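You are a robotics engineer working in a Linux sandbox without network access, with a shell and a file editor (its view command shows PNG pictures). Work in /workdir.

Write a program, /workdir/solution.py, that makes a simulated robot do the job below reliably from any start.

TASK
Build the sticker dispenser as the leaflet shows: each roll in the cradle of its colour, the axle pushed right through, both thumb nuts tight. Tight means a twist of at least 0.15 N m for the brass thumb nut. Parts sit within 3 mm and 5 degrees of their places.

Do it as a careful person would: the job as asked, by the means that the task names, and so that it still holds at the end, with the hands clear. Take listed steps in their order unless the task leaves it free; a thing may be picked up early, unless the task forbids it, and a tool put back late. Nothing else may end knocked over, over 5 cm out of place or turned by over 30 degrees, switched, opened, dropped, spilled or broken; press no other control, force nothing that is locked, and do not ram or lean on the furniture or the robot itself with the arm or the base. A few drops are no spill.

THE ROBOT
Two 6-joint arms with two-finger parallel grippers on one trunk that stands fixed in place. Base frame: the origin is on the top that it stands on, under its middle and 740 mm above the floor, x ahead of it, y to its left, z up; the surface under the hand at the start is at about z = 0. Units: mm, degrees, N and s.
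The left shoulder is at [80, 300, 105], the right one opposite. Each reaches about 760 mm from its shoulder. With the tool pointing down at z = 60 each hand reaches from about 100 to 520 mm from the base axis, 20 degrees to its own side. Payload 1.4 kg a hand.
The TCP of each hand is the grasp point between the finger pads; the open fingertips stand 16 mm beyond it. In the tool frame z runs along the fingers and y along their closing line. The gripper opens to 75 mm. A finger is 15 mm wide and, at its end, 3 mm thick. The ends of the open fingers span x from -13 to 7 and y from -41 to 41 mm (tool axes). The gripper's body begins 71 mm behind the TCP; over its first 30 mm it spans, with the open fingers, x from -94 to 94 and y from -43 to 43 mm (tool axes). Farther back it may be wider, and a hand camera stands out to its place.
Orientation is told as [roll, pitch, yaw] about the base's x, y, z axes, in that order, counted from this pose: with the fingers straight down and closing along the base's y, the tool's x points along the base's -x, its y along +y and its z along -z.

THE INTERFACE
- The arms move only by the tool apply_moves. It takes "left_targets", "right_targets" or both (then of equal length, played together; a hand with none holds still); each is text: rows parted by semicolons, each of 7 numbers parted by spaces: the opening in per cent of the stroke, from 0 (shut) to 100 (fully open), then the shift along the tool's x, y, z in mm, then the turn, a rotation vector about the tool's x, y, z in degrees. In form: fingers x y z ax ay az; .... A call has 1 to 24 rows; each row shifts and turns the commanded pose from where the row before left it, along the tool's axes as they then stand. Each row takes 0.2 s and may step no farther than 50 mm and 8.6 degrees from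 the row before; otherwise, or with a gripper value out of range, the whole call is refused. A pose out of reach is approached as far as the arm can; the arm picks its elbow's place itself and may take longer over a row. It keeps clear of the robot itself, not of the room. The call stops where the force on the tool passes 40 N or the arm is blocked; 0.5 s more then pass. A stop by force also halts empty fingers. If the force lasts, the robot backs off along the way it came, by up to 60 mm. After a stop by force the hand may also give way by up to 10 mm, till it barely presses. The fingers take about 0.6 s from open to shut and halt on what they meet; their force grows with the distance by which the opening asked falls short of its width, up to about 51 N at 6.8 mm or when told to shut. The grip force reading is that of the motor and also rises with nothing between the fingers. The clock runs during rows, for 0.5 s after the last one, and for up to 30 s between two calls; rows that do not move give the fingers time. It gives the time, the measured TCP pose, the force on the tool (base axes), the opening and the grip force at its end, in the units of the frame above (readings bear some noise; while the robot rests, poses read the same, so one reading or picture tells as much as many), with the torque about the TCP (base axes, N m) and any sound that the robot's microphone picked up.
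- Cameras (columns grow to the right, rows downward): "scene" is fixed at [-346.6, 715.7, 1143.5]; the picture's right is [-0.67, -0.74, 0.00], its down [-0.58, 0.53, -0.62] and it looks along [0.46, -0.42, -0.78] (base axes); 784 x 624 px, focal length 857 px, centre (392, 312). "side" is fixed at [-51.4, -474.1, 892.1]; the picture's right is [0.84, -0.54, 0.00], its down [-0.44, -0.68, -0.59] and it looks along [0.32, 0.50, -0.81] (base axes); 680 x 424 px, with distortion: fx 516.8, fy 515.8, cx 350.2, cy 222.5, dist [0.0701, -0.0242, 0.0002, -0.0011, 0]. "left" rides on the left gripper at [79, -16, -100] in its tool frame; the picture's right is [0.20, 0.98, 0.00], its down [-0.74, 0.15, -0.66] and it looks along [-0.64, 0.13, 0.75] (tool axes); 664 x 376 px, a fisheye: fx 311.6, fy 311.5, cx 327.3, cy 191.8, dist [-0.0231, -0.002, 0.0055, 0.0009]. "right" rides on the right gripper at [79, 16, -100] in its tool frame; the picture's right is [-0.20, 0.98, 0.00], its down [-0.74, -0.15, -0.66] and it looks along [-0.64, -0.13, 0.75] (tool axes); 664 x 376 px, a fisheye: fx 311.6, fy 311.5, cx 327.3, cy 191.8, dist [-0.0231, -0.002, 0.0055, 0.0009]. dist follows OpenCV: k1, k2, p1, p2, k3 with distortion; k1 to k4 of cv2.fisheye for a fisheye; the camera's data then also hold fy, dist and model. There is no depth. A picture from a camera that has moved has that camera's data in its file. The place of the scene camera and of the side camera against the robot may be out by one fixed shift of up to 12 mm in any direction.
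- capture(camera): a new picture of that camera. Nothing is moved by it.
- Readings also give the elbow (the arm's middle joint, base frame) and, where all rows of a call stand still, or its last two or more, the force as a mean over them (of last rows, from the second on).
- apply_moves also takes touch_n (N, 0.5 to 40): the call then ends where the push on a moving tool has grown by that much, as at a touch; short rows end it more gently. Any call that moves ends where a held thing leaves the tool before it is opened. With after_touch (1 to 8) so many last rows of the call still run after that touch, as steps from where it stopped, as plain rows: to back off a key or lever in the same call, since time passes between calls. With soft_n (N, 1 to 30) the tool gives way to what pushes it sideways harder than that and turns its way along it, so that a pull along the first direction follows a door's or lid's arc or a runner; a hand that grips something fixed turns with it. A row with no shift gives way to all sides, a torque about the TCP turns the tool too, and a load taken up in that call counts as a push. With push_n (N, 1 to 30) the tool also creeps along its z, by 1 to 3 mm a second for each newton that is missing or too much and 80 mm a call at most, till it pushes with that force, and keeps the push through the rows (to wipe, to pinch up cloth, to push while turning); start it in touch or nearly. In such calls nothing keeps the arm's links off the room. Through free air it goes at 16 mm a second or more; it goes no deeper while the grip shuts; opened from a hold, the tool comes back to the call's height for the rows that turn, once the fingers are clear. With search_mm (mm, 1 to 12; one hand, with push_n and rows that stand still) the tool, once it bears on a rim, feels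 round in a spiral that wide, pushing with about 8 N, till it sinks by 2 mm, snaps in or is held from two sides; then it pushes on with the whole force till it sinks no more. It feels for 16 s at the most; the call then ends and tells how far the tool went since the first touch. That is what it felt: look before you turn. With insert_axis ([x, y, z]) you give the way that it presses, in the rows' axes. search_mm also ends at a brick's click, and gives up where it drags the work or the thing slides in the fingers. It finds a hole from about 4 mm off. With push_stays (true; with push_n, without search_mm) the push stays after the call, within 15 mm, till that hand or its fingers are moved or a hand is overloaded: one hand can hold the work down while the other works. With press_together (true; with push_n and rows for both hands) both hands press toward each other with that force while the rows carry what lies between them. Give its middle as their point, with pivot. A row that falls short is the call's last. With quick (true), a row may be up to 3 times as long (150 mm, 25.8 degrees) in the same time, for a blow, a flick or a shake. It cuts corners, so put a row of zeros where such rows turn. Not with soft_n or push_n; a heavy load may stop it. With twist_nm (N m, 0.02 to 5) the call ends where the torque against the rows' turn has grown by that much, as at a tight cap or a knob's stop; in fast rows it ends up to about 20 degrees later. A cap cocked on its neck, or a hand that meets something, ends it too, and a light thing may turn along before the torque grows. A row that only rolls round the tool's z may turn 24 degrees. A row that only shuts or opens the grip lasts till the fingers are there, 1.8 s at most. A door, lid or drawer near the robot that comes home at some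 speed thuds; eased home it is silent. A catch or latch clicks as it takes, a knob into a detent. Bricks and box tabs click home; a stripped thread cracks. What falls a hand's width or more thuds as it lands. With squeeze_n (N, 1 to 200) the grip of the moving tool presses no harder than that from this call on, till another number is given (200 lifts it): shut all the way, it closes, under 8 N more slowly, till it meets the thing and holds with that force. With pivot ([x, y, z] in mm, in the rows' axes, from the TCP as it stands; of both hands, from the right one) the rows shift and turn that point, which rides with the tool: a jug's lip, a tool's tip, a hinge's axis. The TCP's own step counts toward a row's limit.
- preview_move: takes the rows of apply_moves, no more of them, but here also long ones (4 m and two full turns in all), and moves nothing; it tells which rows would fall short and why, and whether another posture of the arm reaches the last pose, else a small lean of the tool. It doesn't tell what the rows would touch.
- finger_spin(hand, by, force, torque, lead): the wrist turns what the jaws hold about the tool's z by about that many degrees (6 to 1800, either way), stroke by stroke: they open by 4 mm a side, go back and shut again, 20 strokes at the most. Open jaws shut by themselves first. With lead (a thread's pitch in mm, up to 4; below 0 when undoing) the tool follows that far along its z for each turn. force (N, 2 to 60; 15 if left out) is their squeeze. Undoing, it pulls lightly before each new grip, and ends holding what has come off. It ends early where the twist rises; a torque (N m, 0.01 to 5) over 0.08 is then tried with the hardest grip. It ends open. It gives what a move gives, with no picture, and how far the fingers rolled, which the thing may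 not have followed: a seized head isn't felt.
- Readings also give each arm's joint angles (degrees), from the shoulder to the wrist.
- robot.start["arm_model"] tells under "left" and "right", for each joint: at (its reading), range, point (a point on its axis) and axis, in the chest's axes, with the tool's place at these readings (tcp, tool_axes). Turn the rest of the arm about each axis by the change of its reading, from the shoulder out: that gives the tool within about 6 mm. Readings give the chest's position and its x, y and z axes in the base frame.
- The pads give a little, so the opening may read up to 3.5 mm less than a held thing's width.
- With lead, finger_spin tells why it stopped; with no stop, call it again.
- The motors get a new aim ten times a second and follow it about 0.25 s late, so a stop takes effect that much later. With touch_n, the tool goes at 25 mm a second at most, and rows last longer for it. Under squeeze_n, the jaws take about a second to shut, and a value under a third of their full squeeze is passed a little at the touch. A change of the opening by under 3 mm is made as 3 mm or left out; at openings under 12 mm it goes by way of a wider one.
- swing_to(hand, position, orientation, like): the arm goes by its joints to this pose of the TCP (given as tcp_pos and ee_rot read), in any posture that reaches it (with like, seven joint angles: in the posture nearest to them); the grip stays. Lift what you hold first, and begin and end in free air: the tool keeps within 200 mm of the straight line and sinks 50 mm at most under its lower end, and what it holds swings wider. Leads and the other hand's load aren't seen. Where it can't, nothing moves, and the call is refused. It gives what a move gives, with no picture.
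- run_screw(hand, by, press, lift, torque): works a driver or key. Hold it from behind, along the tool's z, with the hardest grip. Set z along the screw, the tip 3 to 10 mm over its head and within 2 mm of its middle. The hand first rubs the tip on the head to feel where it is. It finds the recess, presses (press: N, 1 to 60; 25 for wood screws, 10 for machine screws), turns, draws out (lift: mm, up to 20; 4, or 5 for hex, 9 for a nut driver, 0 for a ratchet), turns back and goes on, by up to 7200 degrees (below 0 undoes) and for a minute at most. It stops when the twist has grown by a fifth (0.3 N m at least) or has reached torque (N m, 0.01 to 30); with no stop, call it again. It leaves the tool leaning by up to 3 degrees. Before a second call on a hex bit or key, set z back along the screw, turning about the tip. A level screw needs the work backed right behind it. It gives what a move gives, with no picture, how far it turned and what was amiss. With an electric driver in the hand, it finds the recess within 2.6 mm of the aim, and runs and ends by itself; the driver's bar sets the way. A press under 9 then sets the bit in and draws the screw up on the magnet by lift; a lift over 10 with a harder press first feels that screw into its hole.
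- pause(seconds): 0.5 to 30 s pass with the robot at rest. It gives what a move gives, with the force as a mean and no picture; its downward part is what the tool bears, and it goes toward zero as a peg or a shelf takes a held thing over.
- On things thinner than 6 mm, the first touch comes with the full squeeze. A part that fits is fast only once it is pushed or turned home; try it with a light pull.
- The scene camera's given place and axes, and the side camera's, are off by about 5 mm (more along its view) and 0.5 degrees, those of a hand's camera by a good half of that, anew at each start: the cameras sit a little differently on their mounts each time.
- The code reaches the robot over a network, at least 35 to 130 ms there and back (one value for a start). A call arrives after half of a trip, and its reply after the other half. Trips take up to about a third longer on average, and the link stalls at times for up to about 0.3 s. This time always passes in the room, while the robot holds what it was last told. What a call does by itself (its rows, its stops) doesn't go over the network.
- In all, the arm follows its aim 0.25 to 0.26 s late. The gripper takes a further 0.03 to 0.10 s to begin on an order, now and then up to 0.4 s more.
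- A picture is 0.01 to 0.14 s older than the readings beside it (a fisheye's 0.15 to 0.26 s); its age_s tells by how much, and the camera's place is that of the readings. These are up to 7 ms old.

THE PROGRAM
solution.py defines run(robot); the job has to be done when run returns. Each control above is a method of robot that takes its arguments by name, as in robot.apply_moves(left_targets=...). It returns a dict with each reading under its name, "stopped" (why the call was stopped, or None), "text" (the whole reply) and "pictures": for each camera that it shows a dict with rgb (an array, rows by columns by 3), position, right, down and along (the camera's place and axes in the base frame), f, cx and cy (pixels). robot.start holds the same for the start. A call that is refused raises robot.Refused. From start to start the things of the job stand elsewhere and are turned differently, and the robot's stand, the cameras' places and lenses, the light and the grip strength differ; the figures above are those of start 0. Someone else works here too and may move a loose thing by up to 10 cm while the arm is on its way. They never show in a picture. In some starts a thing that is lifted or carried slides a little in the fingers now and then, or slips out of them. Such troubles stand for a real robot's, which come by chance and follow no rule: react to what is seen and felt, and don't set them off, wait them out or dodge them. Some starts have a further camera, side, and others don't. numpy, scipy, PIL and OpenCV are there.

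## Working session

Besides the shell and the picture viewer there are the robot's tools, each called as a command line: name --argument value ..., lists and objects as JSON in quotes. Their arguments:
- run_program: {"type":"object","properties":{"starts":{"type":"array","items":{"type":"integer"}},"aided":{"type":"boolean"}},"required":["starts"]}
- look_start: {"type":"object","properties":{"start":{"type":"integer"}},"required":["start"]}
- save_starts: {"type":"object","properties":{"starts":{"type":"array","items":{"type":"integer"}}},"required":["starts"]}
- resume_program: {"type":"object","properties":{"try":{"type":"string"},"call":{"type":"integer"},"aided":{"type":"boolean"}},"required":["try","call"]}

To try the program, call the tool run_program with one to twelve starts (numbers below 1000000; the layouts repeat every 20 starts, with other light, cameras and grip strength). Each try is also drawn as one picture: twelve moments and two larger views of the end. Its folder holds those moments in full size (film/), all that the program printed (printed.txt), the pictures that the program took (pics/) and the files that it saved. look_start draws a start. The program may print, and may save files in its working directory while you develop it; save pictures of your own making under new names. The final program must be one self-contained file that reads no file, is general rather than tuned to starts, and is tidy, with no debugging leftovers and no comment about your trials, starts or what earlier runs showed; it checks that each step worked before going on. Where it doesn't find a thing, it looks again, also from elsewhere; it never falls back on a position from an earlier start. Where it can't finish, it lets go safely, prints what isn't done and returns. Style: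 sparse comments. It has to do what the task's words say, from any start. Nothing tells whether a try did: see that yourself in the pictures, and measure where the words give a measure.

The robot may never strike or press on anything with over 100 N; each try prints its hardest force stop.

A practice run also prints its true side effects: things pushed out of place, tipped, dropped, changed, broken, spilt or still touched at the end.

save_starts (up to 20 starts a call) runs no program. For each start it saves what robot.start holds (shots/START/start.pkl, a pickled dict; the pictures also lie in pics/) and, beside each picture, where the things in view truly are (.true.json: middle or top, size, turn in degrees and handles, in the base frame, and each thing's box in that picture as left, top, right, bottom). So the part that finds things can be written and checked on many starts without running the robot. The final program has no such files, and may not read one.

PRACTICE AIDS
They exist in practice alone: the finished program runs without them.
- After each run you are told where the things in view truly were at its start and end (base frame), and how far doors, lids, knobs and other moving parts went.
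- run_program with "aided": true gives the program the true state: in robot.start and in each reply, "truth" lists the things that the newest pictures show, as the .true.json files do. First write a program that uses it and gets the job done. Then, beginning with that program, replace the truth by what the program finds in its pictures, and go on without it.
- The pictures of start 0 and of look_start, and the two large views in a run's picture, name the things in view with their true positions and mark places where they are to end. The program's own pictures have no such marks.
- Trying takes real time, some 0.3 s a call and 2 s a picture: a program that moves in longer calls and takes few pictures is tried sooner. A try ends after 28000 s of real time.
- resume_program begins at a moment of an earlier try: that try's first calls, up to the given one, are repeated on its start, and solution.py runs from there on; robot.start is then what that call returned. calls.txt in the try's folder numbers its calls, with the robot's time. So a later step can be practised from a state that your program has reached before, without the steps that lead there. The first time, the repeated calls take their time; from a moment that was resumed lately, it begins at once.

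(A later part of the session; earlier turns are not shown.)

```bash
cd /workdir && cat src/g_parts.py src/h_scene.py src/i_plan.py src/k_job.py src/z_dev.py dev/lib.py
```

```text
# ---------------------------------------------------------------- the parts and the ways to hold them

class Grip:
    """A tool pose in a part's frame, with the point `at` between the pads, `depth` short of the fingertips."""

    def __init__(self, R, at, depth, width, wide, loose, cost=0.0):
        self.T = pose(np.asarray(at) - R @ (0, 0, 15.3 - depth), R)
        self.depth, self.width, self.wide, self.loose, self.cost = depth, width, wide, loose, cost


def spins(axis, step, flip=None):
    turns = turn(np.outer(np.arange(0, 360, step), axis))
    return poses_of((0, 0, 0), turns if flip is None else np.vstack([turns, turns @ turn(180 * flip)]))


def across(lean, yaw=90):
    """Fingers closing along x, leaning along y."""
    return turn(X * lean) @ attitude(0, 0, yaw)


class Part:
    """T is the pose where the part rests, or None while it is unknown or in a hand."""
    axis, colour, squeeze = None, None, 200

    def __init__(self, name, T=None):
        self.name, self.T, self.goal = name, T, None
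        self.shape = copy.copy(self.shape)
        self.grip_width = None

    def nearest_twin(self, T, like):
        """Of the poses that look the same as T, the one that is turned most like another."""
        twins = T @ self.twins
        T = twins[np.einsum('kij,ij->k', twins[:, :3, :3], like[:3, :3]).argmax()]
        if self.axis is not None:
            T = T @ pose(R=turn(self.axis * (turn_of(T[:3, :3].T @ like[:3, :3]) @ self.axis)))
        return T

    def off(self, T, goal):
        step = gap(goal, self.nearest_twin(T, goal))
        return norm(step[:3]), norm(step[3:])

    def home(self, mm=2.5, degrees=4.0):
        return self.T is not None and self.goal is not None and all(np.less(self.off(self.T, self.goal), (mm, degrees)))


class Plate(Part):
    shape, skin, twins = PLATE, PLATE.skin(6), spins(Z, 180)
    grips = [Grip(attitude(0, lean, 0), (0, 0, 15), 9, 3, 22, 16) for lean in range(-50, 51, 10)]


class Roll(Part):
    shape, skin, twins, axis, squeeze = ROLL, ROLL.skin(7), spins(Y, 15, Z), Y, 22
    grips = [Grip(across(lean), (0, 0, 0), 6, 55, 73, 64) for lean in range(-50, 51, 10)]
    grips += [Grip(DOWN, (0, 0, 21), 6, 22, 38, 29, 2.0)]


class Axle(Part):
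    shape, skin, twins, axis = AXLE, AXLE.skin(7), spins(Y, 10), Y
    grips = [Grip(across(lean, yaw), (0, y, 0), 9, 7.7, 26, 22, abs(y + 20) / 60)
             for lean in range(-40, 41, 10) for yaw in (90, -90) for y in (0, -20, -38, -82)]


class Bar(Part):
    shape, skin, twins = BAR, BAR.skin(7), spins(Z, 180, Y)
    grips = [Grip(across(lean), (0, y, 0), 8, 20, 38, 28, abs(y) / 40) for lean in range(-40, 41, 10) for y in (0, -30, 30)]


class Nut(Part):
    shape, skin, twins, axis, colour, squeeze = NUT, NUT.skin(4), spins(Z, 15, X), Z, 'brass', 25
    grips = [Grip(attitude(0, lean, 0), (0, 0, 0), 4 - abs(lean) / 15, 22, 40, 34) for lean in range(-50, 51, 10)]


# ---------------------------------------------------------------- the scene: what stands where, and getting about in it

PARKED = {'left': np.array([20.0, -20, 95, 80, 0, 0]), 'right': np.array([-20.0, -20, 95, 80, 0, 0])}
FOOT_PLATES = Shape().solid(box((22, 100), (200, 400), (0, 10))).solid(box((22, 100), (-400, -200), (0, 10))).done()
BOARD_COLOUR = np.array([1.08, 1.02, 0.90])
FAR = 25.0


def back(T, by):
    return T @ pose((0, 0, -by))


def up(T, by):
    return shifted(T, Z * by)


def off_segment(points, a, b):
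    along = np.clip((points - a) @ (b - a) / ((b - a) @ (b - a)), 0, 1)
    return norm(points - a - along[:, None] * (b - a))


def limbs(frames):
    shoulder, elbow, wrist, hand = frames[1:5, :3, 3]
    return [(frames[0, :3, 3] * (1, 1, 0), frames[0, :3, 3], 40), (shoulder, elbow, 36), (elbow, wrist, 38), (wrist, hand, 36)]


class Obstacles:
    def __init__(self, solids, rods=()):
        self.planes, corners, self.rods = [], [], rods
        for shape, T in solids:
            for (planes, _, _), faces in zip(shape.solids, shape.faces):
                self.planes.append(planes @ inv(T))
                corners.append(act(T, faces.reshape(-1, 3)))
        self.low, self.high = np.array([c.min(0) for c in corners]) - FAR, np.array([c.max(0) for c in corners]) + FAR

    def clearance(self, points, berth=0.0):
        room = np.full(len(points), FAR + 40)
        for k in np.flatnonzero(((self.low < points.max(0)) & (self.high > points.min(0))).all(1)):
            near = np.flatnonzero(((points > self.low[k]) & (points < self.high[k])).all(1))
            room[near] = np.minimum(room[near], (points[near] @ self.planes[k][:, :3].T + self.planes[k][:, 3]).max(1))
        for a, b, radius in self.rods:
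            room = np.minimum(room, off_segment(points, a, b) - radius)
        return min(FAR, (room - berth).min())


class Scene:
    def __init__(self, robot):
        self.robot, self.belief = robot, Belief()
        self.arms = [Arm(robot, side, self.belief) for side in ('left', 'right')]
        self.parts = []

    def other(self, arm):
        return self.arms[arm is self.arms[0]]

    def obstacles(self, arm=None, without=None):
        """All that stands about, with the arm's partner if an arm is named."""
        base = self.belief.base()
        solids = [(KIT, np.eye(4)), (ROOM, np.eye(4)), (FOOT_PLATES, base)]
        solids += [(p.shape, p.T) for p in self.parts if p.T is not None and p is not without]
        rods = [(act(base, (0, 0, 0)), act(base, (0, 0, 900)), 50)]
        if arm:
            partner = self.other(arm)
            frames = self.belief.frames(partner.side, partner.q)
            solids += partner.solids(frames[-1], partner.width) + [(CAMERA_BODY, frames[-1])]
            solids += [(partner.part.shape, frames[-1] @ partner.hold)] if partner.part and partner.part is not without else []
            rods += limbs(frames)
        return Obstacles(solids, rods)

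    def clearance(self, arm, q, obstacles, width, load=False):
        frames = self.belief.frames(arm.side, q)
        points, berth = arm.skin(width)
        if load and arm.part:
            points, berth = np.vstack([points, act(arm.hold, arm.part.skin)]), np.r_[berth, np.zeros(len(arm.part.skin))]
        points = act(frames[-1], points)
        own = min(off_segment(points, a, b).min() - radius for a, b, radius in limbs(frames)[:2])
        links = np.vstack([np.linspace(a, b, 6) for a, b, _ in limbs(frames)[2:]])
        return min(own, obstacles.clearance(points, berth), *(off_segment(links, a, b).min() - r - 38 for a, b, r in obstacles.rods))

    # ------------------------------------------------------------ travel

    def _raised(self, arm, q, level, pull):
        T = chain(arm.side, q)[-1]
        inward = unit((FOOT[arm.side] - T[:3, 3]) * (1, 1, 0))
        T = shifted(T, Z * max(0, level - T[2, 3]) + inward * pull)
        return np.clip(joints(arm.side, T), LOWEST + 2, HIGHEST - 2)

    @staticmethod
    def _rows(arm, a, b):
        tools = [chain(arm.side, q)[-1] for q in np.linspace(a, b, 5)]
        steps = np.array([gap(A, B) for A, B in zip(tools, tools[1:])])
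        return 4 * max(norm(steps[:, :3]).max() / 38, norm(steps[:, 3:]).max() / 7.6)

    def travel(self, arm, q, want=14.0):
        """Goes to the joint readings by the lowest way that keeps clear of everything."""
        arm.sync()
        obstacles, width = self.obstacles(arm), arm.width if arm.part else max(arm.width, arm.opening)
        first, last = (self.clearance(arm, end, obstacles, width, True) for end in (arm.q, q))
        ways = []
        for level, pull in [(0, 0), (130, 0), (160, 0), (200, 0), (160, 50), (240, 0), (220, 70), (160, -50), (280, 100)]:
            stops = [arm.q, self._raised(arm, arm.q, level, pull), self._raised(arm, q, level, pull), q]
            legs = [(a, b, self._rows(arm, a, b)) for a, b in zip(stops, stops[1:]) if abs(a - b).max() > 0.05]
            if not legs:
                return
            probes = np.vstack([np.linspace(a, b, int(rows * 2.5) + 2) for a, b, rows in legs])
            places = np.array([chain(arm.side, p)[-1, :3, 3] for p in probes])
            needs = np.minimum(want, np.minimum(first + 0.15 * norm(places - places[0]), last + 0.15 * norm(places - places[-1])) - 2)
            slack = min(self.clearance(arm, p, obstacles, width, True) - need for p, need in zip(probes, needs))
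            ways.append((slack, legs))
            if slack > 0:
                break
        slack, legs = max(ways, key=lambda way: way[0])
        if slack < 3 - want:
            raise Trouble(f'no free way for the {arm.side} arm')
        arm.follow([a + (b - a) * share for a, b, rows in legs for share in eased(rows)], rest=2)

    def park(self, arm):
        if abs(arm.q - PARKED[arm.side]).max() > 5:
            self.travel(arm, PARKED[arm.side])

    # ------------------------------------------------------------ looking

    def blockers(self, arm=None, T=None, width=None):
        """What hides things, with the arm's hand at T."""
        found = [(KIT, np.eye(4), -0.3), (ROOM, np.eye(4), 0.0)]
        found += [(p.shape, p.T, 0.7) for p in self.parts if p.T is not None]
        for hand in self.arms:
            own = hand is arm
            at = T if own else hand.T
            found += [(shape, S, 1.2 if own else 3.0) for shape, S in hand.solids(at, width if own and width else hand.width)]
            found += [] if own else [(CAMERA_BODY, at, 5.0)]
            found += [(hand.part.shape, at @ hand.hold, 1.0)] if hand.part else []
        return found

    def place_view(self, view, arm, T):
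        view.T, view.tool, view.blockers = T @ arm.mount, T, self.blockers(arm, T)

    def snap(self, arm):
        view = View(self.robot.capture(camera=arm.side)['pictures'][arm.side])
        self.place_view(view, arm, arm.T)
        view.balance = arm.balance
        return view

    def look(self, arm):
        view = self.snap(arm)
        self.localise(view, arm)
        return view

    def localise(self, view, arm, guess=None):
        """Corrects the hand's pose by the kit's fixed edges in its picture."""
        doubt = self.belief.doubt(arm.side, arm.q)[1]
        shift, tilt = np.sqrt([np.linalg.eigvalsh(part)[-1] for part in (doubt[:3, :3], doubt[3:, 3:])])
        guess, fits = np.eye(4) if guess is None else guess, []
        for span in (min(8, 2.5 * (tilt + shift / 4)), 4.0):
            start = guess
            if span > 1.6:
                poses = around(guess, view.T, (0, 0, min(2 * shift, 8), span, span, 2 * tilt), (1, 1, 8, 0.5, 0.5, 1.5))
                start = poses[search([view], KIT, poses, 2, 200).argmax()]
            fit = align([view], KIT, np.eye(4), doubt * (1 + 3 * len(fits)), view.tool, (5, 4, 3, 2, 2), start)
            fits.append(fit)
            if fit.share > 0.5:
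                break
        fit = max(fits, key=lambda f: f.share)
        view.located = fit.share > 0.38 and fit.count > 30
        if view.located:
            self.belief.learn(arm.side, arm.q, inv(fit.T) @ view.tool, fit.spread)
            self.place_view(view, arm, inv(fit.T) @ view.tool)
            arm.balance = self.white_balance(view)
        return fit

    @staticmethod
    def white_balance(view):
        points = box(np.arange(-130, 171, 15), np.arange(-430, 431, 15), [BOARD_TOP + 0.5])
        colours = view.colours(view.pixels(points[view.shows(points)]))
        if len(colours) > 30:
            board = np.median(colours / (colours.mean(1, keepdims=True) + 1e-3), axis=0)
            view.balance, view.tints = np.clip(BOARD_COLOUR / board, 0.75, 1.3), {}
        return view.balance

    def calibrate_camera(self, arm, views):
        """Finds how the camera sits on the hand from the outlines of the fingers."""
        fingers = Shape()
        for finger, way in arm.fingers:
            for faces, look in zip(finger.faces, (DARK, DARK, None)):
                fingers.solid(np.unique(faces.reshape(-1, 3), axis=0) + (0, way * arm.width / 2, 0), look, 1.2)
        views = [copy.copy(view) for view in views]
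        for view in views:
            view.T, view.blockers = arm.mount, [(PALM, pose((4, 0, 5)), 0.0)]
        fit = align(views, fingers.done(), np.eye(4), (2, 2, 4, 0.2, 0.2, 0.2), arm.mount, (10, 8, 6, 4, 3, 2, 2))
        if fit.share > 0.4:
            arm.mount = inv(fit.T) @ arm.mount
        return fit

    def viewpoint(self, arm, points, distance=220.0, seen=(), skip=None, width=None):
        """Joint readings from which the arm's camera shows the points, unlike the directions already seen from."""
        points, width = np.asarray(points, float).reshape(-1, 3), width or arm.opening
        middle = points.mean(0)
        turns = np.array([attitude(r, p, 0) @ turn(Z * y) for r in range(-45, 46, 15) for p in range(-45, 46, 15) for y in range(0, 360, 30)])
        sight = turns @ unit(np.array([-0.42, 0.0, 0.9]))
        stand = [poses_of(middle - sight * distance * k - turns @ arm.mount[:3, 3], turns) for k in (1, 1.25, 1.55)]
        qs, spares = self.belief.readings(arm.side, np.vstack(stand))
        sight, turns = np.vstack([sight] * 3), np.vstack([turns] * 3)
        costs = np.repeat([0, 0.6, 1.5], len(qs) // 3) + 2 * (1 + sight[:, 2]) + 2 * (1 + turns[:, 2, 2]) + abs(qs - arm.q).max(1) / 100
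        for direction in seen:
            costs += 3 * np.clip(1 - norm(sight - direction) / 0.6, 0, 1)
        costs[spares < 3] = np.inf
        obstacles, probe, best = self.obstacles(arm), View(arm.lens), (np.inf, None, None)
        for k in np.argsort(costs)[:200]:
            if costs[k] >= best[0]:
                break
            if self.clearance(arm, qs[k], obstacles, width, True) > 15:
                T = self.belief.frames(arm.side, qs[k])[-1]
                probe.T, probe.blockers = T @ arm.mount, self.blockers(arm, T, width)
                best = min(best, (costs[k] + 8 * (1 - probe.shows(points, skip).mean()), qs[k], sight[k]), key=lambda b: b[0])
        if best[1] is None:
            raise Trouble(f'no place to look from for the {arm.side} arm')
        return best[1:]

    def inspect(self, arm, points, distance=220.0, seen=None, skip=None):
        q, sight = self.viewpoint(arm, points, distance, seen or (), skip)
        if seen is not None:
            seen.append(sight)
        self.travel(arm, q)
        return self.look(arm)

    # ------------------------------------------------------------ finding the kit

    @staticmethod
    def spot_cradles(view):
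        """The kit's pose as the view shows it, by the row of coloured cradles, or None."""
        xs, ys, step, best = np.arange(-240, 241, 2.0), np.arange(-420, 421, 2.0), 2, (0, None)
        for yaw in range(-24, 25, 4):
            R = turn(Z * yaw)
            pixels = view.pixels(np.stack(np.meshgrid(xs, ys, [34.0], indexing='ij'), -1)[:, :, 0] @ R.T)
            total = 0
            for colour, y in CRADLES.items():
                tint = view.colours(pixels, view.tint(colour)) * view.inside(pixels)
                tint = cv2.blur(cv2.dilate(tint, np.ones((3, 3))), (11, 9))
< truncated lines 312-319 >
...E, []
        views = [View(self.robot.start['pictures'][arm.side])] if arm.width > 74 else []
        for y in (0, 0, 110, -110, 0):
            spots = box((-30, 30), (y - 100, y, y + 100), [WEDGE_TOP + 5])
            q, sight = self.viewpoint(arm, spots, 300 if first else 250, seen)
            seen.append(sight)
            self.travel(arm, q)
            view = self.snap(arm)
            views.append(view)
            self.calibrate_camera(arm, views)
            self.place_view(view, arm, arm.T)
            kit = self.spot_cradles(view)
            if kit is not None and first:
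                self.belief.kit = self.belief.kit @ kit
                self.place_view(view, arm, arm.T)
                kit = np.eye(4)
            if kit is not None:
                self.localise(view, arm, kit)
                if view.located:
                    return view
        raise Trouble(f'the {arm.side} camera does not find the base')


# ---------------------------------------------------------------- choosing hand and grip

class Reach:
    """How well an arm can take or leave a part at one place, for each of the part's grips."""

    def __init__(self, scene, arm, part, T, taking, obstacles, also=()):
        self.scene, self.arm, self.grips, self.taking, self.obstacles = scene, arm, part.grips, taking, obstacles
        self.places = T @ part.twins
        tools = self.places[:, None] @ np.array([grip.T for grip in self.grips])
        passing = [tools, back(tools, 38), up(tools, 25), *(shifted(tools, by) for by in also)]
        self.qs, spares = scene.belief.readings(arm.side, np.array(passing))
        spares = spares.min(0)
        lean = np.degrees(np.arccos(np.clip(-tools[..., 2, 2], -1, 1)))
        self.costs = (lean / 30) ** 2 + (np.maximum(0, 11 - spares) / 7) ** 2 + 0.2 * (self.qs[0, ..., 5] / 118) ** 2
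        self.costs[(spares < 1.5) | (lean > 80)] = np.inf
        self.known = {}

    def best(self, g):
        """The cost of grip g, with the part's pose that goes with it."""
        if g not in self.known:
            grip, best = self.grips[g], (np.inf, None)
            for k in np.argsort(self.costs[:, g])[:16]:
                if self.costs[k, g] >= best[0]:
                    break
                room = FAR
                for q in [self.qs[0, k, g], self.qs[:2, k, g].mean(0), *self.qs[1:, k, g]]:
                    if room > 0:
                        room = min(room, self.scene.clearance(self.arm, q, self.obstacles, grip.wide if self.taking else grip.loose))
                if room > 0:
                    best = min(best, (self.costs[k, g] + (max(0, 5 - room) / 3) ** 2, self.places[k]), key=lambda b: b[0])
            self.known[g] = best
        return self.known[g]


class Move:
    def __init__(self, cost=np.inf, arm=None, grip=None, start=None, end=None):
        self.cost, self.arm, self.grip, self.start, self.end, self.final = cost, arm, grip, start, end, True


def least_costs(take, leave):
    return take.costs.min(0) + leave.costs.min(0) + [grip.cost for grip in take.grips]


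def link(take, leave, below=np.inf):
    """The cheapest move by one grip from one place to the other."""
    best, least = Move(), least_costs(take, leave)
    for g in np.argsort(least):
        if least[g] >= min(best.cost, below):
            break
        if take.best(g)[0] < np.inf:
            cost = take.best(g)[0] + leave.best(g)[0] + take.grips[g].cost
            if cost < best.cost:
                best = Move(cost, take.arm, take.grips[g], take.best(g)[1], leave.best(g)[1])
    return best


def plan(scene, part, ending, stations, detour=3.0):
    """The first move toward the part's goal, directly or by way of a station where it is gripped anew.

    ending(arm, obstacles) gives the Reach of the last move's end.
    """
    obstacles = scene.obstacles(without=part)
    takes = [Reach(scene, arm, part, part.T, True, obstacles) for arm in scene.arms]
    ends = [ending(arm, obstacles) for arm in scene.arms]
    move = min((link(take, end) for take, end in zip(takes, ends)), key=lambda m: m.cost)
    cost, relays = move.cost, []
    for station in stations() if cost > detour + 0.5 else ():
        leaves = [Reach(scene, arm, part, station, False, obstacles) for arm in scene.arms]
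        for (take, leave), (again, end) in itertools.product(zip(takes, leaves), zip(leaves, ends)):
            again = copy.copy(again)
            again.taking, again.known = True, {}
            relays.append((least_costs(take, leave).min() + least_costs(again, end).min() + detour, take, leave, again, end))
    for least, take, leave, again, end in sorted(relays, key=lambda r: r[0])[:40]:
        if least < cost - 0.2:
            first = link(take, leave, cost - detour)
            both = first.cost + detour + (link(again, end, cost - detour - first.cost).cost if first.arm else 0)
            if both < cost:
                move, cost, first.final = first, both, False
    if move.arm is None:
        raise Trouble(f'no hand can bring the {part.name} to its place')
    return move


# ---------------------------------------------------------------- the job

class Job(Scene):
    def __init__(self, robot):
        super().__init__(robot)
        self.plates = [Plate(f'plate {k + 1}', pose(RACK[k])) for k in range(7)]
        self.axle, self.bar = Axle('axle', pose((130, 0, 27.5))), Bar('peel bar', pose((-80, 295, 26.6)))
        for plate, y in zip(self.plates, SLOTS):
            plate.goal = pose((0, y, SLOT_FLOOR + 24))
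        self.parts = [*self.plates, self.axle, self.bar]

    def refit(self, part, views, sigma=(3, 3, 1.5, 2, 2, 3)):
        frame = pose(part.T[:3, 3])
        fit = align(views, part.shape, part.T, sigma, frame, (5, 4, 3, 2, 2))
        return fit

    def fit_held(self, arm, view, others=()):
        fit = align([view, *others], arm.part.shape, view.tool @ arm.hold, (1.5, 0.3, 1.5, 0.4, 2, 0.4), view.tool, (5, 3, 2, 2))
        if fit.share > 0.3:
            arm.hold = inv(view.tool) @ fit.T
        return fit

    def pick(self, part, move):
        arm, grip = move.arm, move.grip
        self.park(self.other(arm))
        part.T, arm.opening = move.start, grip.wide
        self.travel(arm, arm.aim(back(part.T @ grip.T, 38)))
        fit = self.refit(part, [self.look(arm)])
        if fit.share < 0.3:
            raise Trouble(f'the {part.name} is not where it was')
        part.T = part.nearest_twin(fit.T, part.T)
        tool = part.T @ grip.T
        arm.settle(back(tool, 24), 1.5, tries=2)
        arm.line(tool)
        slip = gap(np.eye(4), inv(arm.T) @ tool) * (1, 0, 1, 0, 1, 0)
        arm.set_opening(0, squeeze_n=part.squeeze)
        part.grip_width = arm.width
        arm.part, arm.hold, part.T = part, nudge(slip) @ inv(grip.T), None
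        arm.line(up(arm.T, 25))

    def release(self, arm, width):
        part = arm.part
        part.T, arm.part = arm.T @ arm.hold, None
        arm.set_opening(width)
        arm.line(back(arm.T, 36), 8, rest=1)

    def bring(self, arm, T, within, at=(0, 0, 0), looks=3):
        """Servoes the held part until the picture shows its point `at` where it is at T."""
        for _ in range(looks):
            arm.settle(T @ inv(arm.hold), within * 0.8, act(arm.hold, at))
            view = self.look(arm)
            self.fit_held(arm, view)
            now = view.tool @ arm.hold
            if norm(act(now, at) - act(T, at)) < within:
                break
        return now

    def put_plate(self, move):
        arm, goal, foot = move.arm, move.end, (0, 0, -24)
        self.travel(arm, arm.aim(up(goal, 23) @ inv(arm.hold)))
        self.fit_held(arm, self.look(arm))
        arm.settle(up(goal, 20) @ inv(arm.hold), 1.5, act(arm.hold, foot))
        for attempt in range(4):
            arm.line(up(goal, 12) @ inv(arm.hold))
            self.bring(arm, up(goal, 12), 0.8, foot)
            arm.line(up(goal, -2.5) @ inv(arm.hold), 3, rest=1)
            view = self.look(arm)
            self.fit_held(arm, view)
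            if (view.tool @ arm.hold)[2, 3] < goal[2, 3] + 2:
                break
        self.release(arm, move.grip.loose)
        view = self.look(arm)

    def fit_plates(self):
        for plate in self.plates:
            def stations():
                return [p.goal for p in self.plates if p is not plate and not p.home(4, 10)]
            for _ in range(2):
                move = plan(self, plate, lambda arm, obstacles: Reach(self, arm, plate, plate.goal, False, obstacles), stations)
                self.pick(plate, move)
                self.put_plate(move)
                plate.T = self.refit(plate, [self.last]).T
                if move.final:
                    break

    def work(self):
        left, right = self.arms
        self.park(right)
        self.orient(left, True)
        self.inspect(left, box((20, 100), (176, 410), [62]), 260)
        self.park(left)
        self.orient(right, False)
        for x, y in ((60, -220), (60, -370), (-110, -280)):
            self.inspect(right, box((x - 80, x, x + 80), (y - 80, y, y + 80), [40]), 260)
        self.fit_plates()
        self.park(left)


def run(robot):
    Job(robot).work()


# ---- dev instrumentation (not in the final file)
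import pickle, time, traceback, sys
np.set_printoptions(precision=2, suppress=True, linewidth=200)
LOG = []
STATE = dict(n=0, job=None)
def _t():
    j = STATE['job']
    return max(a.reply['time_s'] for a in j.arms) if j else 0
def _items(job, view):
    return [(p.name, type(p).__name__, T) for p in job.parts for shape, T, m in view.blockers if shape is p.shape]
def wrap(cls, name, after):
    f = getattr(cls, name)
    def g(self, *a, **k):
        r = f(self, *a, **k)
        after(self, r, *a, **k)
        return r
    setattr(cls, name, g)
def _snap(job, v, arm):
    STATE['job'] = job; STATE['n'] += 1; v.n = STATE['n']; v.T0 = v.tool; job.last = v
    v.rec = dict(n=v.n, side=arm.side, rgb=v.raw, lens=v.lens, T=v.T, tool=v.tool, width=arm.width, q=arm.q, items=_items(job, v), fits=[], t=_t(), mount=arm.mount,
                 partner=(job.other(arm).T, job.other(arm).width), balance=v.balance)
    LOG.append(v.rec)
_vi = View.__init__
def _vinit(self, picture):
    _vi(self, picture); self.raw = picture['rgb']
View.__init__ = _vinit
wrap(Scene, 'snap', _snap)
def _loc(job, f, v, arm, guess=None):
    v.rec.update(T=v.T, tool=v.tool, items=_items(job, v), mount=arm.mount, balance=v.balance)
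    print(f'[{_t():.0f}] pic {v.n} {arm.side} kit {f.share:.2f}/{f.count:.0f}', gap(v.T0, v.tool), '' if v.located else 'NOT LOCATED')
wrap(Scene, 'localise', _loc)
wrap(Scene, 'calibrate_camera', lambda j, f, arm, v: print('  mount', arm.side, f'{f.share:.2f}', arm.mount[:3, 3]))
def _held(job, f, arm, view, others=()):
    p = arm.part
    for v in (view, *others): v.rec['fits'].append((p.name, type(p).__name__, f.T))
    print(f'  held {p.name} {f.share:.2f}/{f.count:.0f} at', gap(p.nearest_twin(p.goal, f.T), f.T) if p.goal is not None else f.T[:3, 3], 'hold', arm.hold[:3, 3])
wrap(Job, 'fit_held', _held)
def _refit(job, f, p, views, *a, **k):
    if f is None: return print('  refit', p.name, 'FAILED')
    for v in views: v.rec['fits'].append((p.name, type(p).__name__, f.T))
    print(f'  refit {p.name} {f.share:.2f}/{f.count:.0f} at', f.T[:3, 3], 'axes y', f.T[:3, 1], 'z', f.T[:3, 2])
wrap(Job, 'refit', _refit)
_shake = Arm.shake
def _sh(self, T, *a, **k):
    b = gap(T, self.T); r = _shake(self, T, *a, **k); print('    shake', b.round(1), '->', gap(T, self.T).round(1)); return r
Arm.shake = _sh
wrap(Arm, 'line', lambda s, r, T, *a, **k: print('    line err', gap(T, s.T).round(1), 'F', s.reply[s.side + '_contact_force']))
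wrap(Arm, 'set_opening', lambda s, r, w, **k: print('    opening', w, '->', s.width, s.reply[s.side + '_grasp_force']))
wrap(Scene, 'travel', lambda j, r, arm, q, *a, **k: print(f'  [{arm.reply["time_s"]:.0f}] travel', arm.side, q.round(0), 'err', gap(j.belief.frames(arm.side, q)[-1], arm.T).round(1)))
_plan = plan
def plan(scene, part, *a, **k):
    t = time.process_time(); m = _plan(scene, part, *a, **k)
    print('PLAN', part.name, m.arm.side, f'cost {m.cost:.1f}', 'final' if m.final else f'via {m.end[:3, 3]}', 'w', m.grip.width, 'z', (m.start @ m.grip.T)[:3, 2], (m.end @ m.grip.T)[:3, 2], f'{time.process_time() - t:.1f}s')
    return m
_run = run
def run(robot):
    t = time.time()
    try:
        _run(robot)
    except Exception:
        traceback.print_exc(file=sys.stdout)
    finally:
        j = STATE['job']
        if j: print('kit', inv(j.belief.base())[:3, 3], 'lags', [a.lag for a in j.arms])
        print(f'real {time.time() - t:.0f}s cpu {time.process_time():.0f}s pics {STATE["n"]}')
        for r in LOG: r['rgb'] = cv2.imencode('.png', r['rgb'])[1]
        pickle.dump(LOG, open('log.pkl', 'wb'))
        print('.' * 1500 + '\n' * 40)
import sys,os,glob,pickle,json,time
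sys.path.insert(0,'/workdir/v')
from mont import mont
for f in sorted(glob.glob('/workdir/src/[a-y]_*.py')):
    exec(compile(open(f).read(),f,'exec'))
np.set_printoptions(precision=2,suppress=True,linewidth=170)
def rpy(r,p,y): return Rotation.from_euler('xyz',[r,p,y],degrees=True).as_matrix()@np.diag([-1.,1,-1])
def overlay(view,items,s=2,crop=None,gamma=.7,rot=True):
    im=(255*(np.clip(view.rgb,0,255)/255)**gamma).astype('u1')[...,::-1]
    x0,y0,x1,y1=crop or (0,0,im.shape[1],im.shape[0])
    x0=max(0,int(x0));y0=max(0,int(y0));x1=int(x1);y1=int(y1)
    im=cv2.resize(np.ascontiguousarray(im[y0:y1,x0:x1]),None,fx=s,fy=s,interpolation=cv2.INTER_CUBIC)
    cols=[(0,255,0),(255,255,0),(0,0,255),(255,0,255)]
    for shape,T in items:
        idx,look=view.outline(shape,T)
        for (u,v),l in zip(view.pixels(act(T,shape.points[idx])),look):
            cv2.circle(im,(int(((u-x0+.5)*s-.5)*16),int(((v-y0+.5)*s-.5)*16)),12 if s<3 else 20,cols[l],-1,cv2.LINE_AA,4)
    return cv2.rotate(im,cv2.ROTATE_180) if rot and view.fisheye else im
def planeview(view,O,U,V,ur,vr,s,gamma=.6,step=10):
    us=np.arange(ur[0],ur[1],np.sign(ur[1]-ur[0])/s);vs=np.arange(vr[0],vr[1],np.sign(vr[1]-vr[0])/s)
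    Pp=np.array(O,float)+us[None,:,None]*U+vs[:,None,None]*V
    uv=view.pixels(Pp).astype('f4')
    im=cv2.remap(view.rgb,uv,None,cv2.INTER_CUBIC)
    im=np.ascontiguousarray((255*(np.clip(im,0,255)/255)**gamma).astype('u1')[...,::-1])
    for u in range(-1000,1000,step):
        if min(ur)<u<max(ur):
            c=int(abs(u-ur[0])*s); cv2.putText(im,str(u),(c-10,12),0,.35,(0,255,255))
            for v in range(-1000,1000,step):
                if min(vr)<v<max(vr): cv2.circle(im,(c,int(abs(v-vr[0])*s)),1,(0,255,255),-1)
    for v in range(-1000,1000,step):
        if min(vr)<v<max(vr): cv2.putText(im,str(v),(0,int(abs(v-vr[0])*s)+4),0,.35,(0,255,255))
    return im
def tcp(r,h): return pose(r[h+'_tcp_pos'],rpy(*r[h+'_ee_rot']))
def start(s): return pickle.load(open(f'/workdir/shots/{s}/start.pkl','rb'))
```

run_program --starts '[1,16]'

```text
start 1: the program ran to its end; ended at 344 s after 195 calls; force stops 0; side effects: none; picture: runs/008_start1/film.png
truly, at the start (base frame, mm): divider plate middle [390.0, 490.0, 36.0], turned 0.0 degrees; divider plate middle [390.0, 451.0, 36.0], turned 0.0 degrees; divider plate middle [390.0, 412.0, 36.0], turned 0.0 degrees; divider plate middle [390.0, 373.0, 36.0], turned 0.0 degrees; divider plate middle [390.0, 334.0, 36.0], turned 0.0 degrees; divider plate middle [390.0, 295.0, 36.0], turned 0.0 degrees; divider plate middle [390.0, 256.0, 36.0], turned 0.0 degrees; purple sticker roll middle [482.0, -213.0, 40.0], turned -4.0 degrees; yellow sticker roll middle [315.0, -135.0, 40.0], turned -90.0 degrees; green sticker roll middle [474.0, -317.0, 40.0], turned -177.0 degrees; blue sticker roll middle [366.0, -76.0, 40.0], turned 85.0 degrees; red sticker roll middle [315.0, -305.0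, 40.0], turned -90.0 degrees; orange sticker roll middle [322.0, -250.0, 40.0], turned -122.0 degrees; steel axle middle [460.0, 80.0, 28.0], turned -90.0 degrees; peel bar middle [250.0, 375.0, 27.0], turned -90.0 degrees; brass thumb nut middle [230.0, -180.0, 18.0], turned -90.0 degrees
truly, at the end (base frame, mm): divider plate middle [330.0, 179.0, 46.0], turned 0.0 degrees; divider plate middle [330.0, 146.0, 46.0], turned 0.0 degrees; divider plate middle [329.0, 113.0, 46.0], turned 0.0 degrees; divider plate middle [329.0, 80.0, 46.0], turned 0.0 degrees; divider plate middle [330.0, 47.0, 46.0], turned 0.0 degrees; divider plate middle [330.0, 14.0, 46.0], turned 0.0 degrees; divider plate middle [330.0, -19.0, 46.0], turned 0.0 degrees; purple sticker roll middle [482.0, -213.0, 40.0], turned -4.0 degrees; yellow sticker roll middle [315.0, -135.0, 40.0], turned -90.0 degrees; green sticker roll middle [474.0, -317.0, 40.0], turned -177.0 degrees; blue sticker roll middle [366.0, -76.0, 40.0], turned 85.0 degrees; red sticker roll middle [315.0, -305.0, 40.0], turned -90.0 degrees; orange sticker roll middle [322.0, -250.0, 40.0], turned -122.0 degrees; steel axle middle [460.0, 80.0, 28.0], turned -90.0 degrees; peel bar middle [250.0, 375.0, 27.0], turned -90.0 degrees; brass thumb nut middle [230.0, -180.0, 18.0], turned -90.0 degrees
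hold [-0.54 -0.29 25.62]
    line err [ 0.1  0.4  0.1  0.2  0.1 -0.1] F [-4.0, 0.2, -2.0]
[335] pic 50 left kit 0.64/633 [ 0.34 -0.69 -0.12 -0.02 -0.13 -0.1 ] 
  held plate 7 0.73/56 at [ 0.57 -0.18 11.96  0.23 -0.28 -0.2 ] hold [-0.64 -0.27 25.68]
    line err [ 1.5 -0.2  4.7  0.  -0.4  0. ] F [-0.8, -1.3, 4.9]
[337] pic 51 left kit 0.64/614 [-0.44 -0.13  0.66  0.06  0.02 -0.12] 
  held plate 7 0.91/45 at [ 0.92 -0.27  2.69  0.09 -0.32 -0.1 ] hold [-0.32 -0.28 25.86]
    opening 16 -> 16.2 0.0
    line err [ 0.2  0.2 -0.2 -0.1  0.1  0.2] F [0.9, -0.2, -2.6]
[341] pic 52 left kit 0.62/637 [ 0.28 -0.2  -0.51 -0.02 -0.01 -0.03] 
  refit plate 7 0.90/63 at [ 1.31 98.72 48.46] axes y [ 0.  1. -0.] z [0.04 0.   1.  ]
  [344] travel left [ 20. -20.  95.  80.   0.   0.] err [-1.2 -1.4  1.7  0.3 -0.3 -0.1]
kit [324.98  84.31   0.  ] lags [array([0.43, 0.55, 0.51, 0.36, 0.36, 0.54]), array([0.27, 0.49, 0.51, 0.39, 0.29, 0.32])]
real 519s cpu 15s pics 52
.................................................................................................................................................................................................................................................................................................................................................................................................................................................................................................................................................................................................................................................................................................................................................................................................................................................................................................................................................................................................................................................................................................................................................................................................................................................................................................................................................................................................................................................................................................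...........................................................

start 16: the program ran to its end; ended at 488 s after 264 calls; force stops 0; side effects: none; picture: runs/008_start16/film.png
truly, at the start (base frame, mm): divider plate middle [390.0, 340.0, 36.0], turned 0.0 degrees; divider plate middle [390.0, 301.0, 36.0], turned 0.0 degrees; divider plate middle [390.0, 262.0, 36.0], turned 0.0 degrees; divider plate middle [390.0, 223.0, 36.0], turned 0.0 degrees; divider plate middle [390.0, 184.0, 36.0], turned 0.0 degrees; divider plate middle [390.0, 145.0, 36.0], turned 0.0 degrees; divider plate middle [390.0, 106.0, 36.0], turned 0.0 degrees; purple sticker roll middle [446.0, -399.0, 40.0], turned -126.0 degrees; yellow sticker roll middle [313.0, -267.0, 40.0], turned -77.0 degrees; green sticker roll middle [425.0, -455.0, 40.0], turned -90.0 degrees; blue sticker roll middle [412.0, -259.0, 40.0], turned -81.0 degrees; red sticker roll middle [360.0, -488.0, 40.0], turned 159.0 degrees; orange sticker roll middle [344.0, -412.0, 40.0], turned -6.0 degrees; steel axle middle [460.0, -70.0, 28.0], turned -90.0 degrees; peel bar middle [250.0, 225.0, 27.0], turned -90.0 degrees; brass thumb nut middle [230.0, -330.0, 18.0], turned -90.0 degrees
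truly, at the end (base frame, mm): divider plate middle [330.0, 29.0, 46.0], turned 0.0 degrees; divider plate middle [329.0, -4.0, 46.0], turned 0.0 degrees; divider plate middle [330.0, -37.0, 46.0], turned 0.0 degrees; divider plate middle [330.0, -70.0, 46.0], turned 0.0 degrees; divider plate middle [330.0, -103.0, 46.0], turned 0.0 degrees; divider plate middle [330.0, -136.0, 46.0], turned 0.0 degrees; divider plate middle [330.0, -169.0, 46.0], turned 0.0 degrees; purple sticker roll middle [446.0, -399.0, 40.0], turned -126.0 degrees; yellow sticker roll middle [313.0, -267.0, 40.0], turned -77.0 degrees; green sticker roll middle [425.0, -455.0, 40.0], turned -90.0 degrees; blue sticker roll middle [412.0, -259.0, 40.0], turned -81.0 degrees; red sticker roll middle [360.0, -488.0, 40.0], turned 159.0 degrees; orange sticker roll middle [344.0, -412.0, 40.0], turned -6.0 degrees; steel axle middle [460.0, -70.0, 28.0], turned -90.0 degrees; peel bar middle [250.0, 225.0, 27.0], turned -90.0 degrees; brass thumb nut middle [230.0, -330.0, 18.0], turned -90.0 degrees
 -0.1  0. ]
    shake [ 0.4 -0.2  1.8 -0.3 -0.1  0. ] -> [ 1.1  0.1  0.5 -0.1 -0.1 -0.1]
[478] pic 67 left kit 0.62/617 [-0.69 -0.82 -0.14 -0.03  0.04 -0.1 ] 
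  held plate 7 0.75/77 at [-0.17 -0.8  11.85 -0.1   0.07 -0.23] hold [ 5.58 -0.63 23.18]
    line err [-0.8 -0.5  6.2 -0.3 -0.2 -0.4] F [3.1, -4.0, 6.2]
[480] pic 68 left kit 0.62/611 [ 0.38  0.15  0.45 -0.07 -0.03  0.09] 
  held plate 7 0.81/52 at [-0.8  -0.47  3.83 -0.3   0.03 -0.33] hold [ 6.09 -0.58 23.37]
    opening 16 -> 16.0 0.1
    line err [ 0.7 -0.9  1.2  0.2 -0.1 -0.2] F [0.8, 0.8, -2.5]
[484] pic 69 left kit 0.67/725 [ 0.44  0.49 -0.27  0.    0.05  0.13] 
  refit plate 7 0.82/58 at [-3.1  98.65 49.02] axes y [-0.  1.  0.] z [ 0.01 -0.    1.  ]
  [488] travel left [ 20. -20.  95.  80.   0.   0.] err [ 1.1  1.3  2.3  0.1 -0.3 -0.1]
kit [328.27 -76.     0.  ] lags [array([0.2 , 0.73, 0.62, 0.47, 0.47, 0.21]), array([0.27, 0.44, 0.49, 0.52, 0.37, 0.33])]
real 738s cpu 17s pics 69
............................................................................................................................................................................................................................................................................................................................................................................................................................................................................................................................................................................................................................................................................................................................................................................................................................................................................................................................................................................................................................................................................................................................................................................................................................................................................................................................................................................................................................................................................................................................................................
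```

```bash
cd /workdir && cut -c1-170 runs/008_start1/printed.txt | head -120
```

```text
  [3] travel right [-20. -20.  95.  80.   0.   0.] err [-1.  -0.1  0.2 -0.3  0.1 -0.2]
  [7] travel left [-30.   1.  86.  84. -13.  31.] err [ 1.1  0.8 -0.1 -0.  -0.   0.2]
  mount left 0.70 [ 76.4  -14.91 -97.68]
[7] pic 1 left kit 0.76/1201 [-22.61 -18.44  -3.4    2.82   0.29   0.28] 
  [13] travel left [ 2. -6. 97. 72. 12. -2.] err [ 0.2 -0.4 -1.1 -0.3 -0.1  0. ]
[13] pic 2 left kit 0.69/369 [-0.49 -5.82 -0.04 -0.54  0.03 -0.17] 
  [16] travel left [ 20. -20.  95.  80.   0.   0.] err [ 0.5 -0.2 -0.6  0.3 -0.3 -0.3]
  [22] travel right [62. 17. 79. 63. -6. 91.] err [-0.3 -0.2  0.3 -0.1  0.1  0.2]
  mount right 0.59 [  80.26   17.83 -101.86]
[22] pic 3 right kit 0.73/989 [-12.32   2.14  -5.4   -0.47   0.66   1.57] 
  [28] travel right [16. 19. 72. 84. 14. 72.] err [ 0.2 -0.  -0.9  0.   0.3 -0.1]
[28] pic 4 right kit 0.74/417 [-3.15  0.24  3.76  0.61 -0.7   0.13] 
  [33] travel right [ -1.  -5. 100.  70.  -1.  -0.] err [-0.5  0.5 -0.5 -0.1  0.3  0.1]
[33] pic 5 right kit 0.62/302 [-0.9   0.91  0.35  0.19  0.06  0.18] 
  [35] travel right [ 41. -33. 118.  84. -11. -41.] err [-0.3  0.1  0.4  0.3 -0.1 -0.2]
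[35] pic 6 right kit 0.67/958 [ 1.18 -0.35  0.46 -0.23 -0.42 -0.15] 
PLAN plate 1 left cost 0.3 final w 3 z [ 0.17  0.   -0.98] [ 0.17  0.   -0.98] 0.0s
  [38] travel right [-20. -20.  95.  80.   0.   0.] err [ 1.6 -0.4 -0.7  0.1  0.4  0.1]
  [41] travel left [-7. 11. 99. 59. -1.  7.] err [ 0.5 -0.6 -0.9 -0.2 -0.2  0.2]
[41] pic 7 left kit 0.75/370 [ 0.95  0.78 -0.88  0.09  0.11  0.15] 
  refit plate 1 0.81/82 at [ 59.71 175.95  35.97] axes y [ 0.  1. -0.] z [0.01 0.   1.  ]
    line err [-0.4 -1.1  0.3 -0.2  0.1  0.3] F [0.0, 0.2, 1.8]
    line err [-1.2 -0.9 -0.4 -0.2  0.1  0.1] F [0.4, -0.7, 3.0]
    opening 0 -> 2.4 52.1
    line err [-1.5 -0.1 -2.4  0.1  0.7  0. ] F [-1.7, 1.2, -3.5]
  [51] travel left [-49.  32.  71.  69.   5.  49.] err [-0.9  0.1 -4.   0.7  0.3 -0.1]
[51] pic 8 left kit 0.70/924 [-1.75 -1.53 -1.73 -0.01 -0.11  0.02] 
  held plate 1 0.54/47 at [-2.38 -1.62 16.78  0.68 -0.09  0.07] hold [ 0.82 -0.24 21.52]
    line err [-1.3  0.1 -4.   0.4  0.2 -0.2] F [3.8, -6.4, 2.7]
    shake [-1.3  0.1 -4.   0.4  0.2 -0.2] -> [-1.3  0.9 -2.2  0.4  0.4 -0.2]
    shake [-1.3  0.9 -2.2  0.4  0.4 -0.2] -> [-0.2  0.5 -2.2  0.2  0.2  0.1]
    shake [-0.2  0.5 -2.2  0.2  0.2  0.1] -> [ 0.7 -1.3  1.3 -0.4 -0.2  0. ]
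    line err [-0.6  0.4 -1.1  0.2  0.1  0. ] F [1.8, -2.3, 2.7]
    shake [-0.6  0.4 -1.1  0.2  0.1  0. ] -> [-0.   0.9 -0.7  0.3  0.2 -0.1]
    shake [-0.   0.9 -0.7  0.3  0.2 -0.1] -> [-0.  -0.5 -0.7 -0.1  0.1  0.1]
    shake [-0.  -0.5 -0.7 -0.1  0.1  0.1] -> [ 0.3  0.  -0.7  0.  -0.   0.1]
[71] pic 9 left kit 0.68/879 [-0.86 -1.18  0.32 -0.02 -0.09 -0.14] 
  held plate 1 0.59/51 at [-0.79 -1.16 11.35  0.03  0.09 -0.04] hold [ 1.11 -0.26 21.73]
    shake [-0.7 -1.1 -0.7  0.   0.1 -0.1] -> [ 0.3  0.5  0.1  0.1 -0.1  0. ]
    shake [ 0.3  0.5  0.1  0.1 -0.1  0. ] -> [-0.4  0.3  0.1  0.   0.1 -0.2]
[77] pic 10 left kit 0.69/905 [-0.71 -0.57  0.02 -0.02  0.02 -0.04] 
  held plate 1 0.63/53 at [-1.7  -0.23 11.48  0.12 -0.1  -0.18] hold [ 1.73 -0.2  22.27]
    shake [-1.7 -0.2 -0.5  0.1 -0.1 -0.2] -> [ 0.2  0.2  0.4 -0.1 -0.1  0.1]
[80] pic 11 left kit 0.67/866 [-0.44 -0.32  0.26  0.02 -0.01 -0.07] 
  held plate 1 0.62/50 at [-0.15 -0.07 12.23  0.09 -0.86  0.14] hold [ 1.8  -0.1  22.73]
    line err [ 0.2  0.4  2.9 -0.1 -0.1 -0. ] F [-0.1, -1.2, 3.9]
[82] pic 12 left kit 0.68/856 [-0.58 -0.54  0.54  0.03 -0.08 -0.12] 
  held plate 1 0.84/39 at [-0.3  -0.14  0.83 -0.06 -0.22 -0.17] hold [ 1.83 -0.1  22.81]
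    opening 16 -> 15.3 0.1
    line err [ 1.7  1.3 -2.3  0.   0.3 -0.1] F [-0.1, 0.7, -2.7]
[86] pic 13 left kit 0.69/915 [ 0.95  0.81 -0.41  0.   -0.02  0.19] 
  refit plate 1 0.90/40 at [ -0.19 -99.3   46.56] axes y [ 0.01  1.   -0.  ] z [-0.  0.  1.]
PLAN plate 2 left cost 0.2 final w 3 z [ 0.  0. -1.] [ 0.  0. -1.] 0.0s
  [89] travel left [-0. 21. 86. 71. -2. -0.] err [ 2.5 -0.  -0.8  0.1 -0.2 -0.1]
[89] pic 14 left kit 0.78/456 [ 0.01 -0.73 -0.07  0.   -0.03 -0.13] 
  refit plate 2 0.75/83 at [ 59.46 215.07  35.8 ] axes y [ 0.  1. -0.] z [-0.  0.  1.]
    line err [ 0.6  0.4 -0.8 -0.   0.1  0.1] F [9.4, 0.4, 1.6]
    line err [ 1.2  0.7  1.5 -0.  -0.4  0.1] F [-0.5, -1.1, 1.6]
    opening 0 -> 2.4 51.8
    line err [ 2.2 -0.1  0.4 -0.1 -0.2  0. ] F [-0.2, 0.7, -3.1]
  [100] travel left [-42.  33.  68.  76.  -2.  42.] err [ 0.3 -1.5 -2.8 -0.1  0.6 -0.1]
[100] pic 15 left kit 0.66/866 [ 0.37 -0.07 -0.29  0.01 -0.07  0.05] 
  held plate 2 0.87/75 at [ 0.89 -1.55 19.85 -0.16  0.63  0.05] hold [ 1.18 -0.11 22.84]
    shake [ 1.1 -1.5 -0.1 -0.2  0.6  0. ] -> [ 1.5 -0.3 -0.7  0.1  0.   0.1]
    shake [ 1.5 -0.3 -0.7  0.1  0.   0.1] -> [ 0.7  0.1 -0.2  0.  -0.1  0. ]
    line err [-0.7  0.3  0.2  0.1  0.  -0.1] F [3.8, -3.7, 1.7]
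    shake [-0.7  0.3  0.2  0.1  0.  -0.1] -> [-0.6  0.7  0.2  0.1  0.   0. ]
    shake [-0.6  0.7  0.2  0.1  0.   0. ] -> [-0.1 -0.3  0.7 -0.2  0.   0.1]
    shake [-0.1 -0.3  0.7 -0.2  0.   0.1] -> [ 0.6 -0.  -0.  -0.1 -0.1 -0. ]
[116] pic 16 left kit 0.65/840 [-0.12 -0.24 -0.04 -0.01 -0.   -0.03] 
  held plate 2 0.81/68 at [ 0.97 -0.21 11.87  0.04 -0.72 -0.04] hold [ 0.75 -0.04 22.9 ]
    shake [ 0.7 -0.2 -0.1  0.  -0.7 -0. ] -> [-0.3 -0.7 -0.6 -0.   0.1  0.1]
    shake [-0.3 -0.7 -0.6 -0.   0.1  0.1] -> [ 0.3 -0.1 -1.   0.2 -0.  -0.1]
    shake [ 0.3 -0.1 -1.   0.2 -0.  -0.1] -> [-0.7  0.2 -0.7  0.1 -0.  -0.2]
[125] pic 17 left kit 0.64/839 [ 0.43  0.34 -0.04 -0.07 -0.04  0.11] 
  held plate 2 0.85/71 at [-0.54  0.57 11.26  0.09  0.38 -0.07] hold [ 1.05 -0.06 22.94]
    shake [-0.4  0.5 -0.7  0.1  0.4 -0.1] -> [ 0.1 -0.1  1.6 -0.2  0.  -0. ]
    shake [ 0.1 -0.1  1.6 -0.2  0.  -0. ] -> [ 0.3 -0.1 -1.1  0.1 -0.   0. ]
    shake [ 0.3 -0.1 -1.1  0.1 -0.   0. ] -> [ 0.3 -0.8  1.  -0.2 -0.1 -0.1]
[134] pic 18 left kit 0.64/838 [-0.09 -0.09  0.2  -0.07 -0.05  0.05] 
  held plate 2 0.83/70 at [ 0.06 -1.06 13.24 -0.33  0.19 -0.01] hold [ 1.28 -0.12 22.87]
    line err [-0.3  0.3  2.2 -0.1  0.  -0. ] F [4.1, -3.9, 4.9]
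[136] pic 19 left kit 0.64/811 [ 0.02 -0.1   0.15 -0.05  0.    0.05] 
  held plate 2 0.93/50 at [-0.15  0.15 -0.2  -0.12 -0.19 -0.01] hold [ 1.12 -0.1  22.89]
    opening 16 -> 15.3 0.0
    line err [-0.2  1.3 -3.   0.1  0.   0.1] F [-1.2, 1.3, -3.0]
[139] pic 20 left kit 0.65/888 [ 0.29 -0.3  -0.21 -0.01 -0.07 -0.09] 
  refit plate 2 0.95/48 at [  0.22 -65.89  45.57] axes y [ 0.    1.   -0.01] z [0.   0.01 1.  ]
PLAN plate 3 left cost 0.0 final w 3 z [ 0.  0. -1.] [ 0.  0. -1.] 0.0s
  [142] travel left [ 6. 22. 85. 71. -2. -6.] err [-1.2  1.  -1.8  0.5  0.5  0. ]
[142] pic 21 left kit 0.77/400 [-0.21 -0.55  0.01  0.01  0.04 -0.09] 
  refit plate 3 0.74/76 at [ 59.84 254.15  35.88] axes y [-0.  1. -0.] z [0.01 0.   1.  ]
    line err [-1.3 -0.1  1.  -0.  -0.3  0.1] F [-5.6, -1.5, 0.1]
    shake [-1.3 -0.1  1.  -0.  -0.3  0.1] -> [ 0.  -1.2 -1.1 -0.   0.   0.2]
    shake [ 0.  -1.2 -1.1 -0.   0.   0.2] -> [-1.  -0.  -0.7 -0.1  0.1  0.1]
    line err [-0.8 -0.5  0.7 -0.   0.1 -0. ] F [0.4, 0.6, 2.3]
    opening 0 -> 2.4 52.0
    line err [ 0.1 -0.4  0.8  0.  -0.1  0. ] F [-0.5, -0.1, -2.9]
  [159] travel left [-39.  28.  77.  73.  -2.  39.] err [ 0.1  0.2  2.7 -0.1 -0.  -0.4]
[159] pic 22 left kit 0.67/877 [ 1.06  0.56  0.77 -0.02 -0.15  0.14] 
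  held plate 3 0.89/76 at [ 1.38  0.74 26.62 -0.23 -0.06 -0.2 ] hold [-0.96 -0.06 21.76]
    line err [-1.   0.3 -0.6 -0.   0.1 -0.2] F [3.3, -0.9, 1.5]
    line err [-0.6  0.5  0.2 -0.1  0.1 -0.3] F [2.1, -1.0, 0.8]
    shake [-0.6  0.5  0.2 -0.1  0.1 -0.3] -> [-0.  -0.3  0.5 -0.  -0.1 -0.2]
[164] pic 23 left kit 0.66/830 [ 0.35 -0.05 -0.39  0.    0.02  0.06] 
  held plate 3 0.74/62 at [ 0.46 -0.34 12.1   0.05 -0.18 -0.16] hold [-1.05 -0.04 21.79]
    line err [ 0.4  1.1  1.1 -0.  -0.1  0. ] F [-1.0, -0.1, 1.9]
[166] pic 24 left kit 0.65/798 [-0.5  -0.97  0.5  -0.04 -0.04 -0.12] 
  held plate 3 0.95/51 at [ 0.14  0.12 -0.83 -0.07 -0.42 -0.1 ] hold [-1.23 -0.03 21.75]
    opening 16 -> 15.6 0.0
    line err [ 1.1 -0.1  1.4  0.   0.1  0. ] F [-2.1, 2.2, -1.7]
[170] pic 25 left kit 0.66/851 [ 0.09 -0.37 -0.19 -0.04 -0.03 -0.01] 
  refit plate 3 0.88/64 at [ -0.05 -32.77  44.74] axes y [ 0.  1. -0.] z [-0.  0.  1.]
PLAN plate 4 left cost 0.0 final w 3 z [ 0.  0. -1.] [ 0.  0. -1.] 0.0s
  [173] travel left [ 12.  23.  84.  72.  -2. -12.] err [-1.4  0.4 -1.   0.4  0.3  0. ]
[173] pic 26 left kit 0.76/354 [ 0.03 -0.75 -0.09 -0.05  0.03 -0.09] 
  refit plate 4 0.73/74 at [ 59.8  293.06  35.61] axes y [-0.  1. -0.] z [0. 0. 1.]
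    line err [-1.   1.1  0.6  0.3 -0.2  0.1] F [2.1, 0.2, 1.3]
    shake [-1.   1.1  0.6  0.3 -0.2  0.1] -> [-1.3 -0.2  0.6  0.1  0.2  0.1]
    line err [-0.1  0.6 -0.8  0.1 -0.   0. ] F [0.4, 0.5, 1.7]
```

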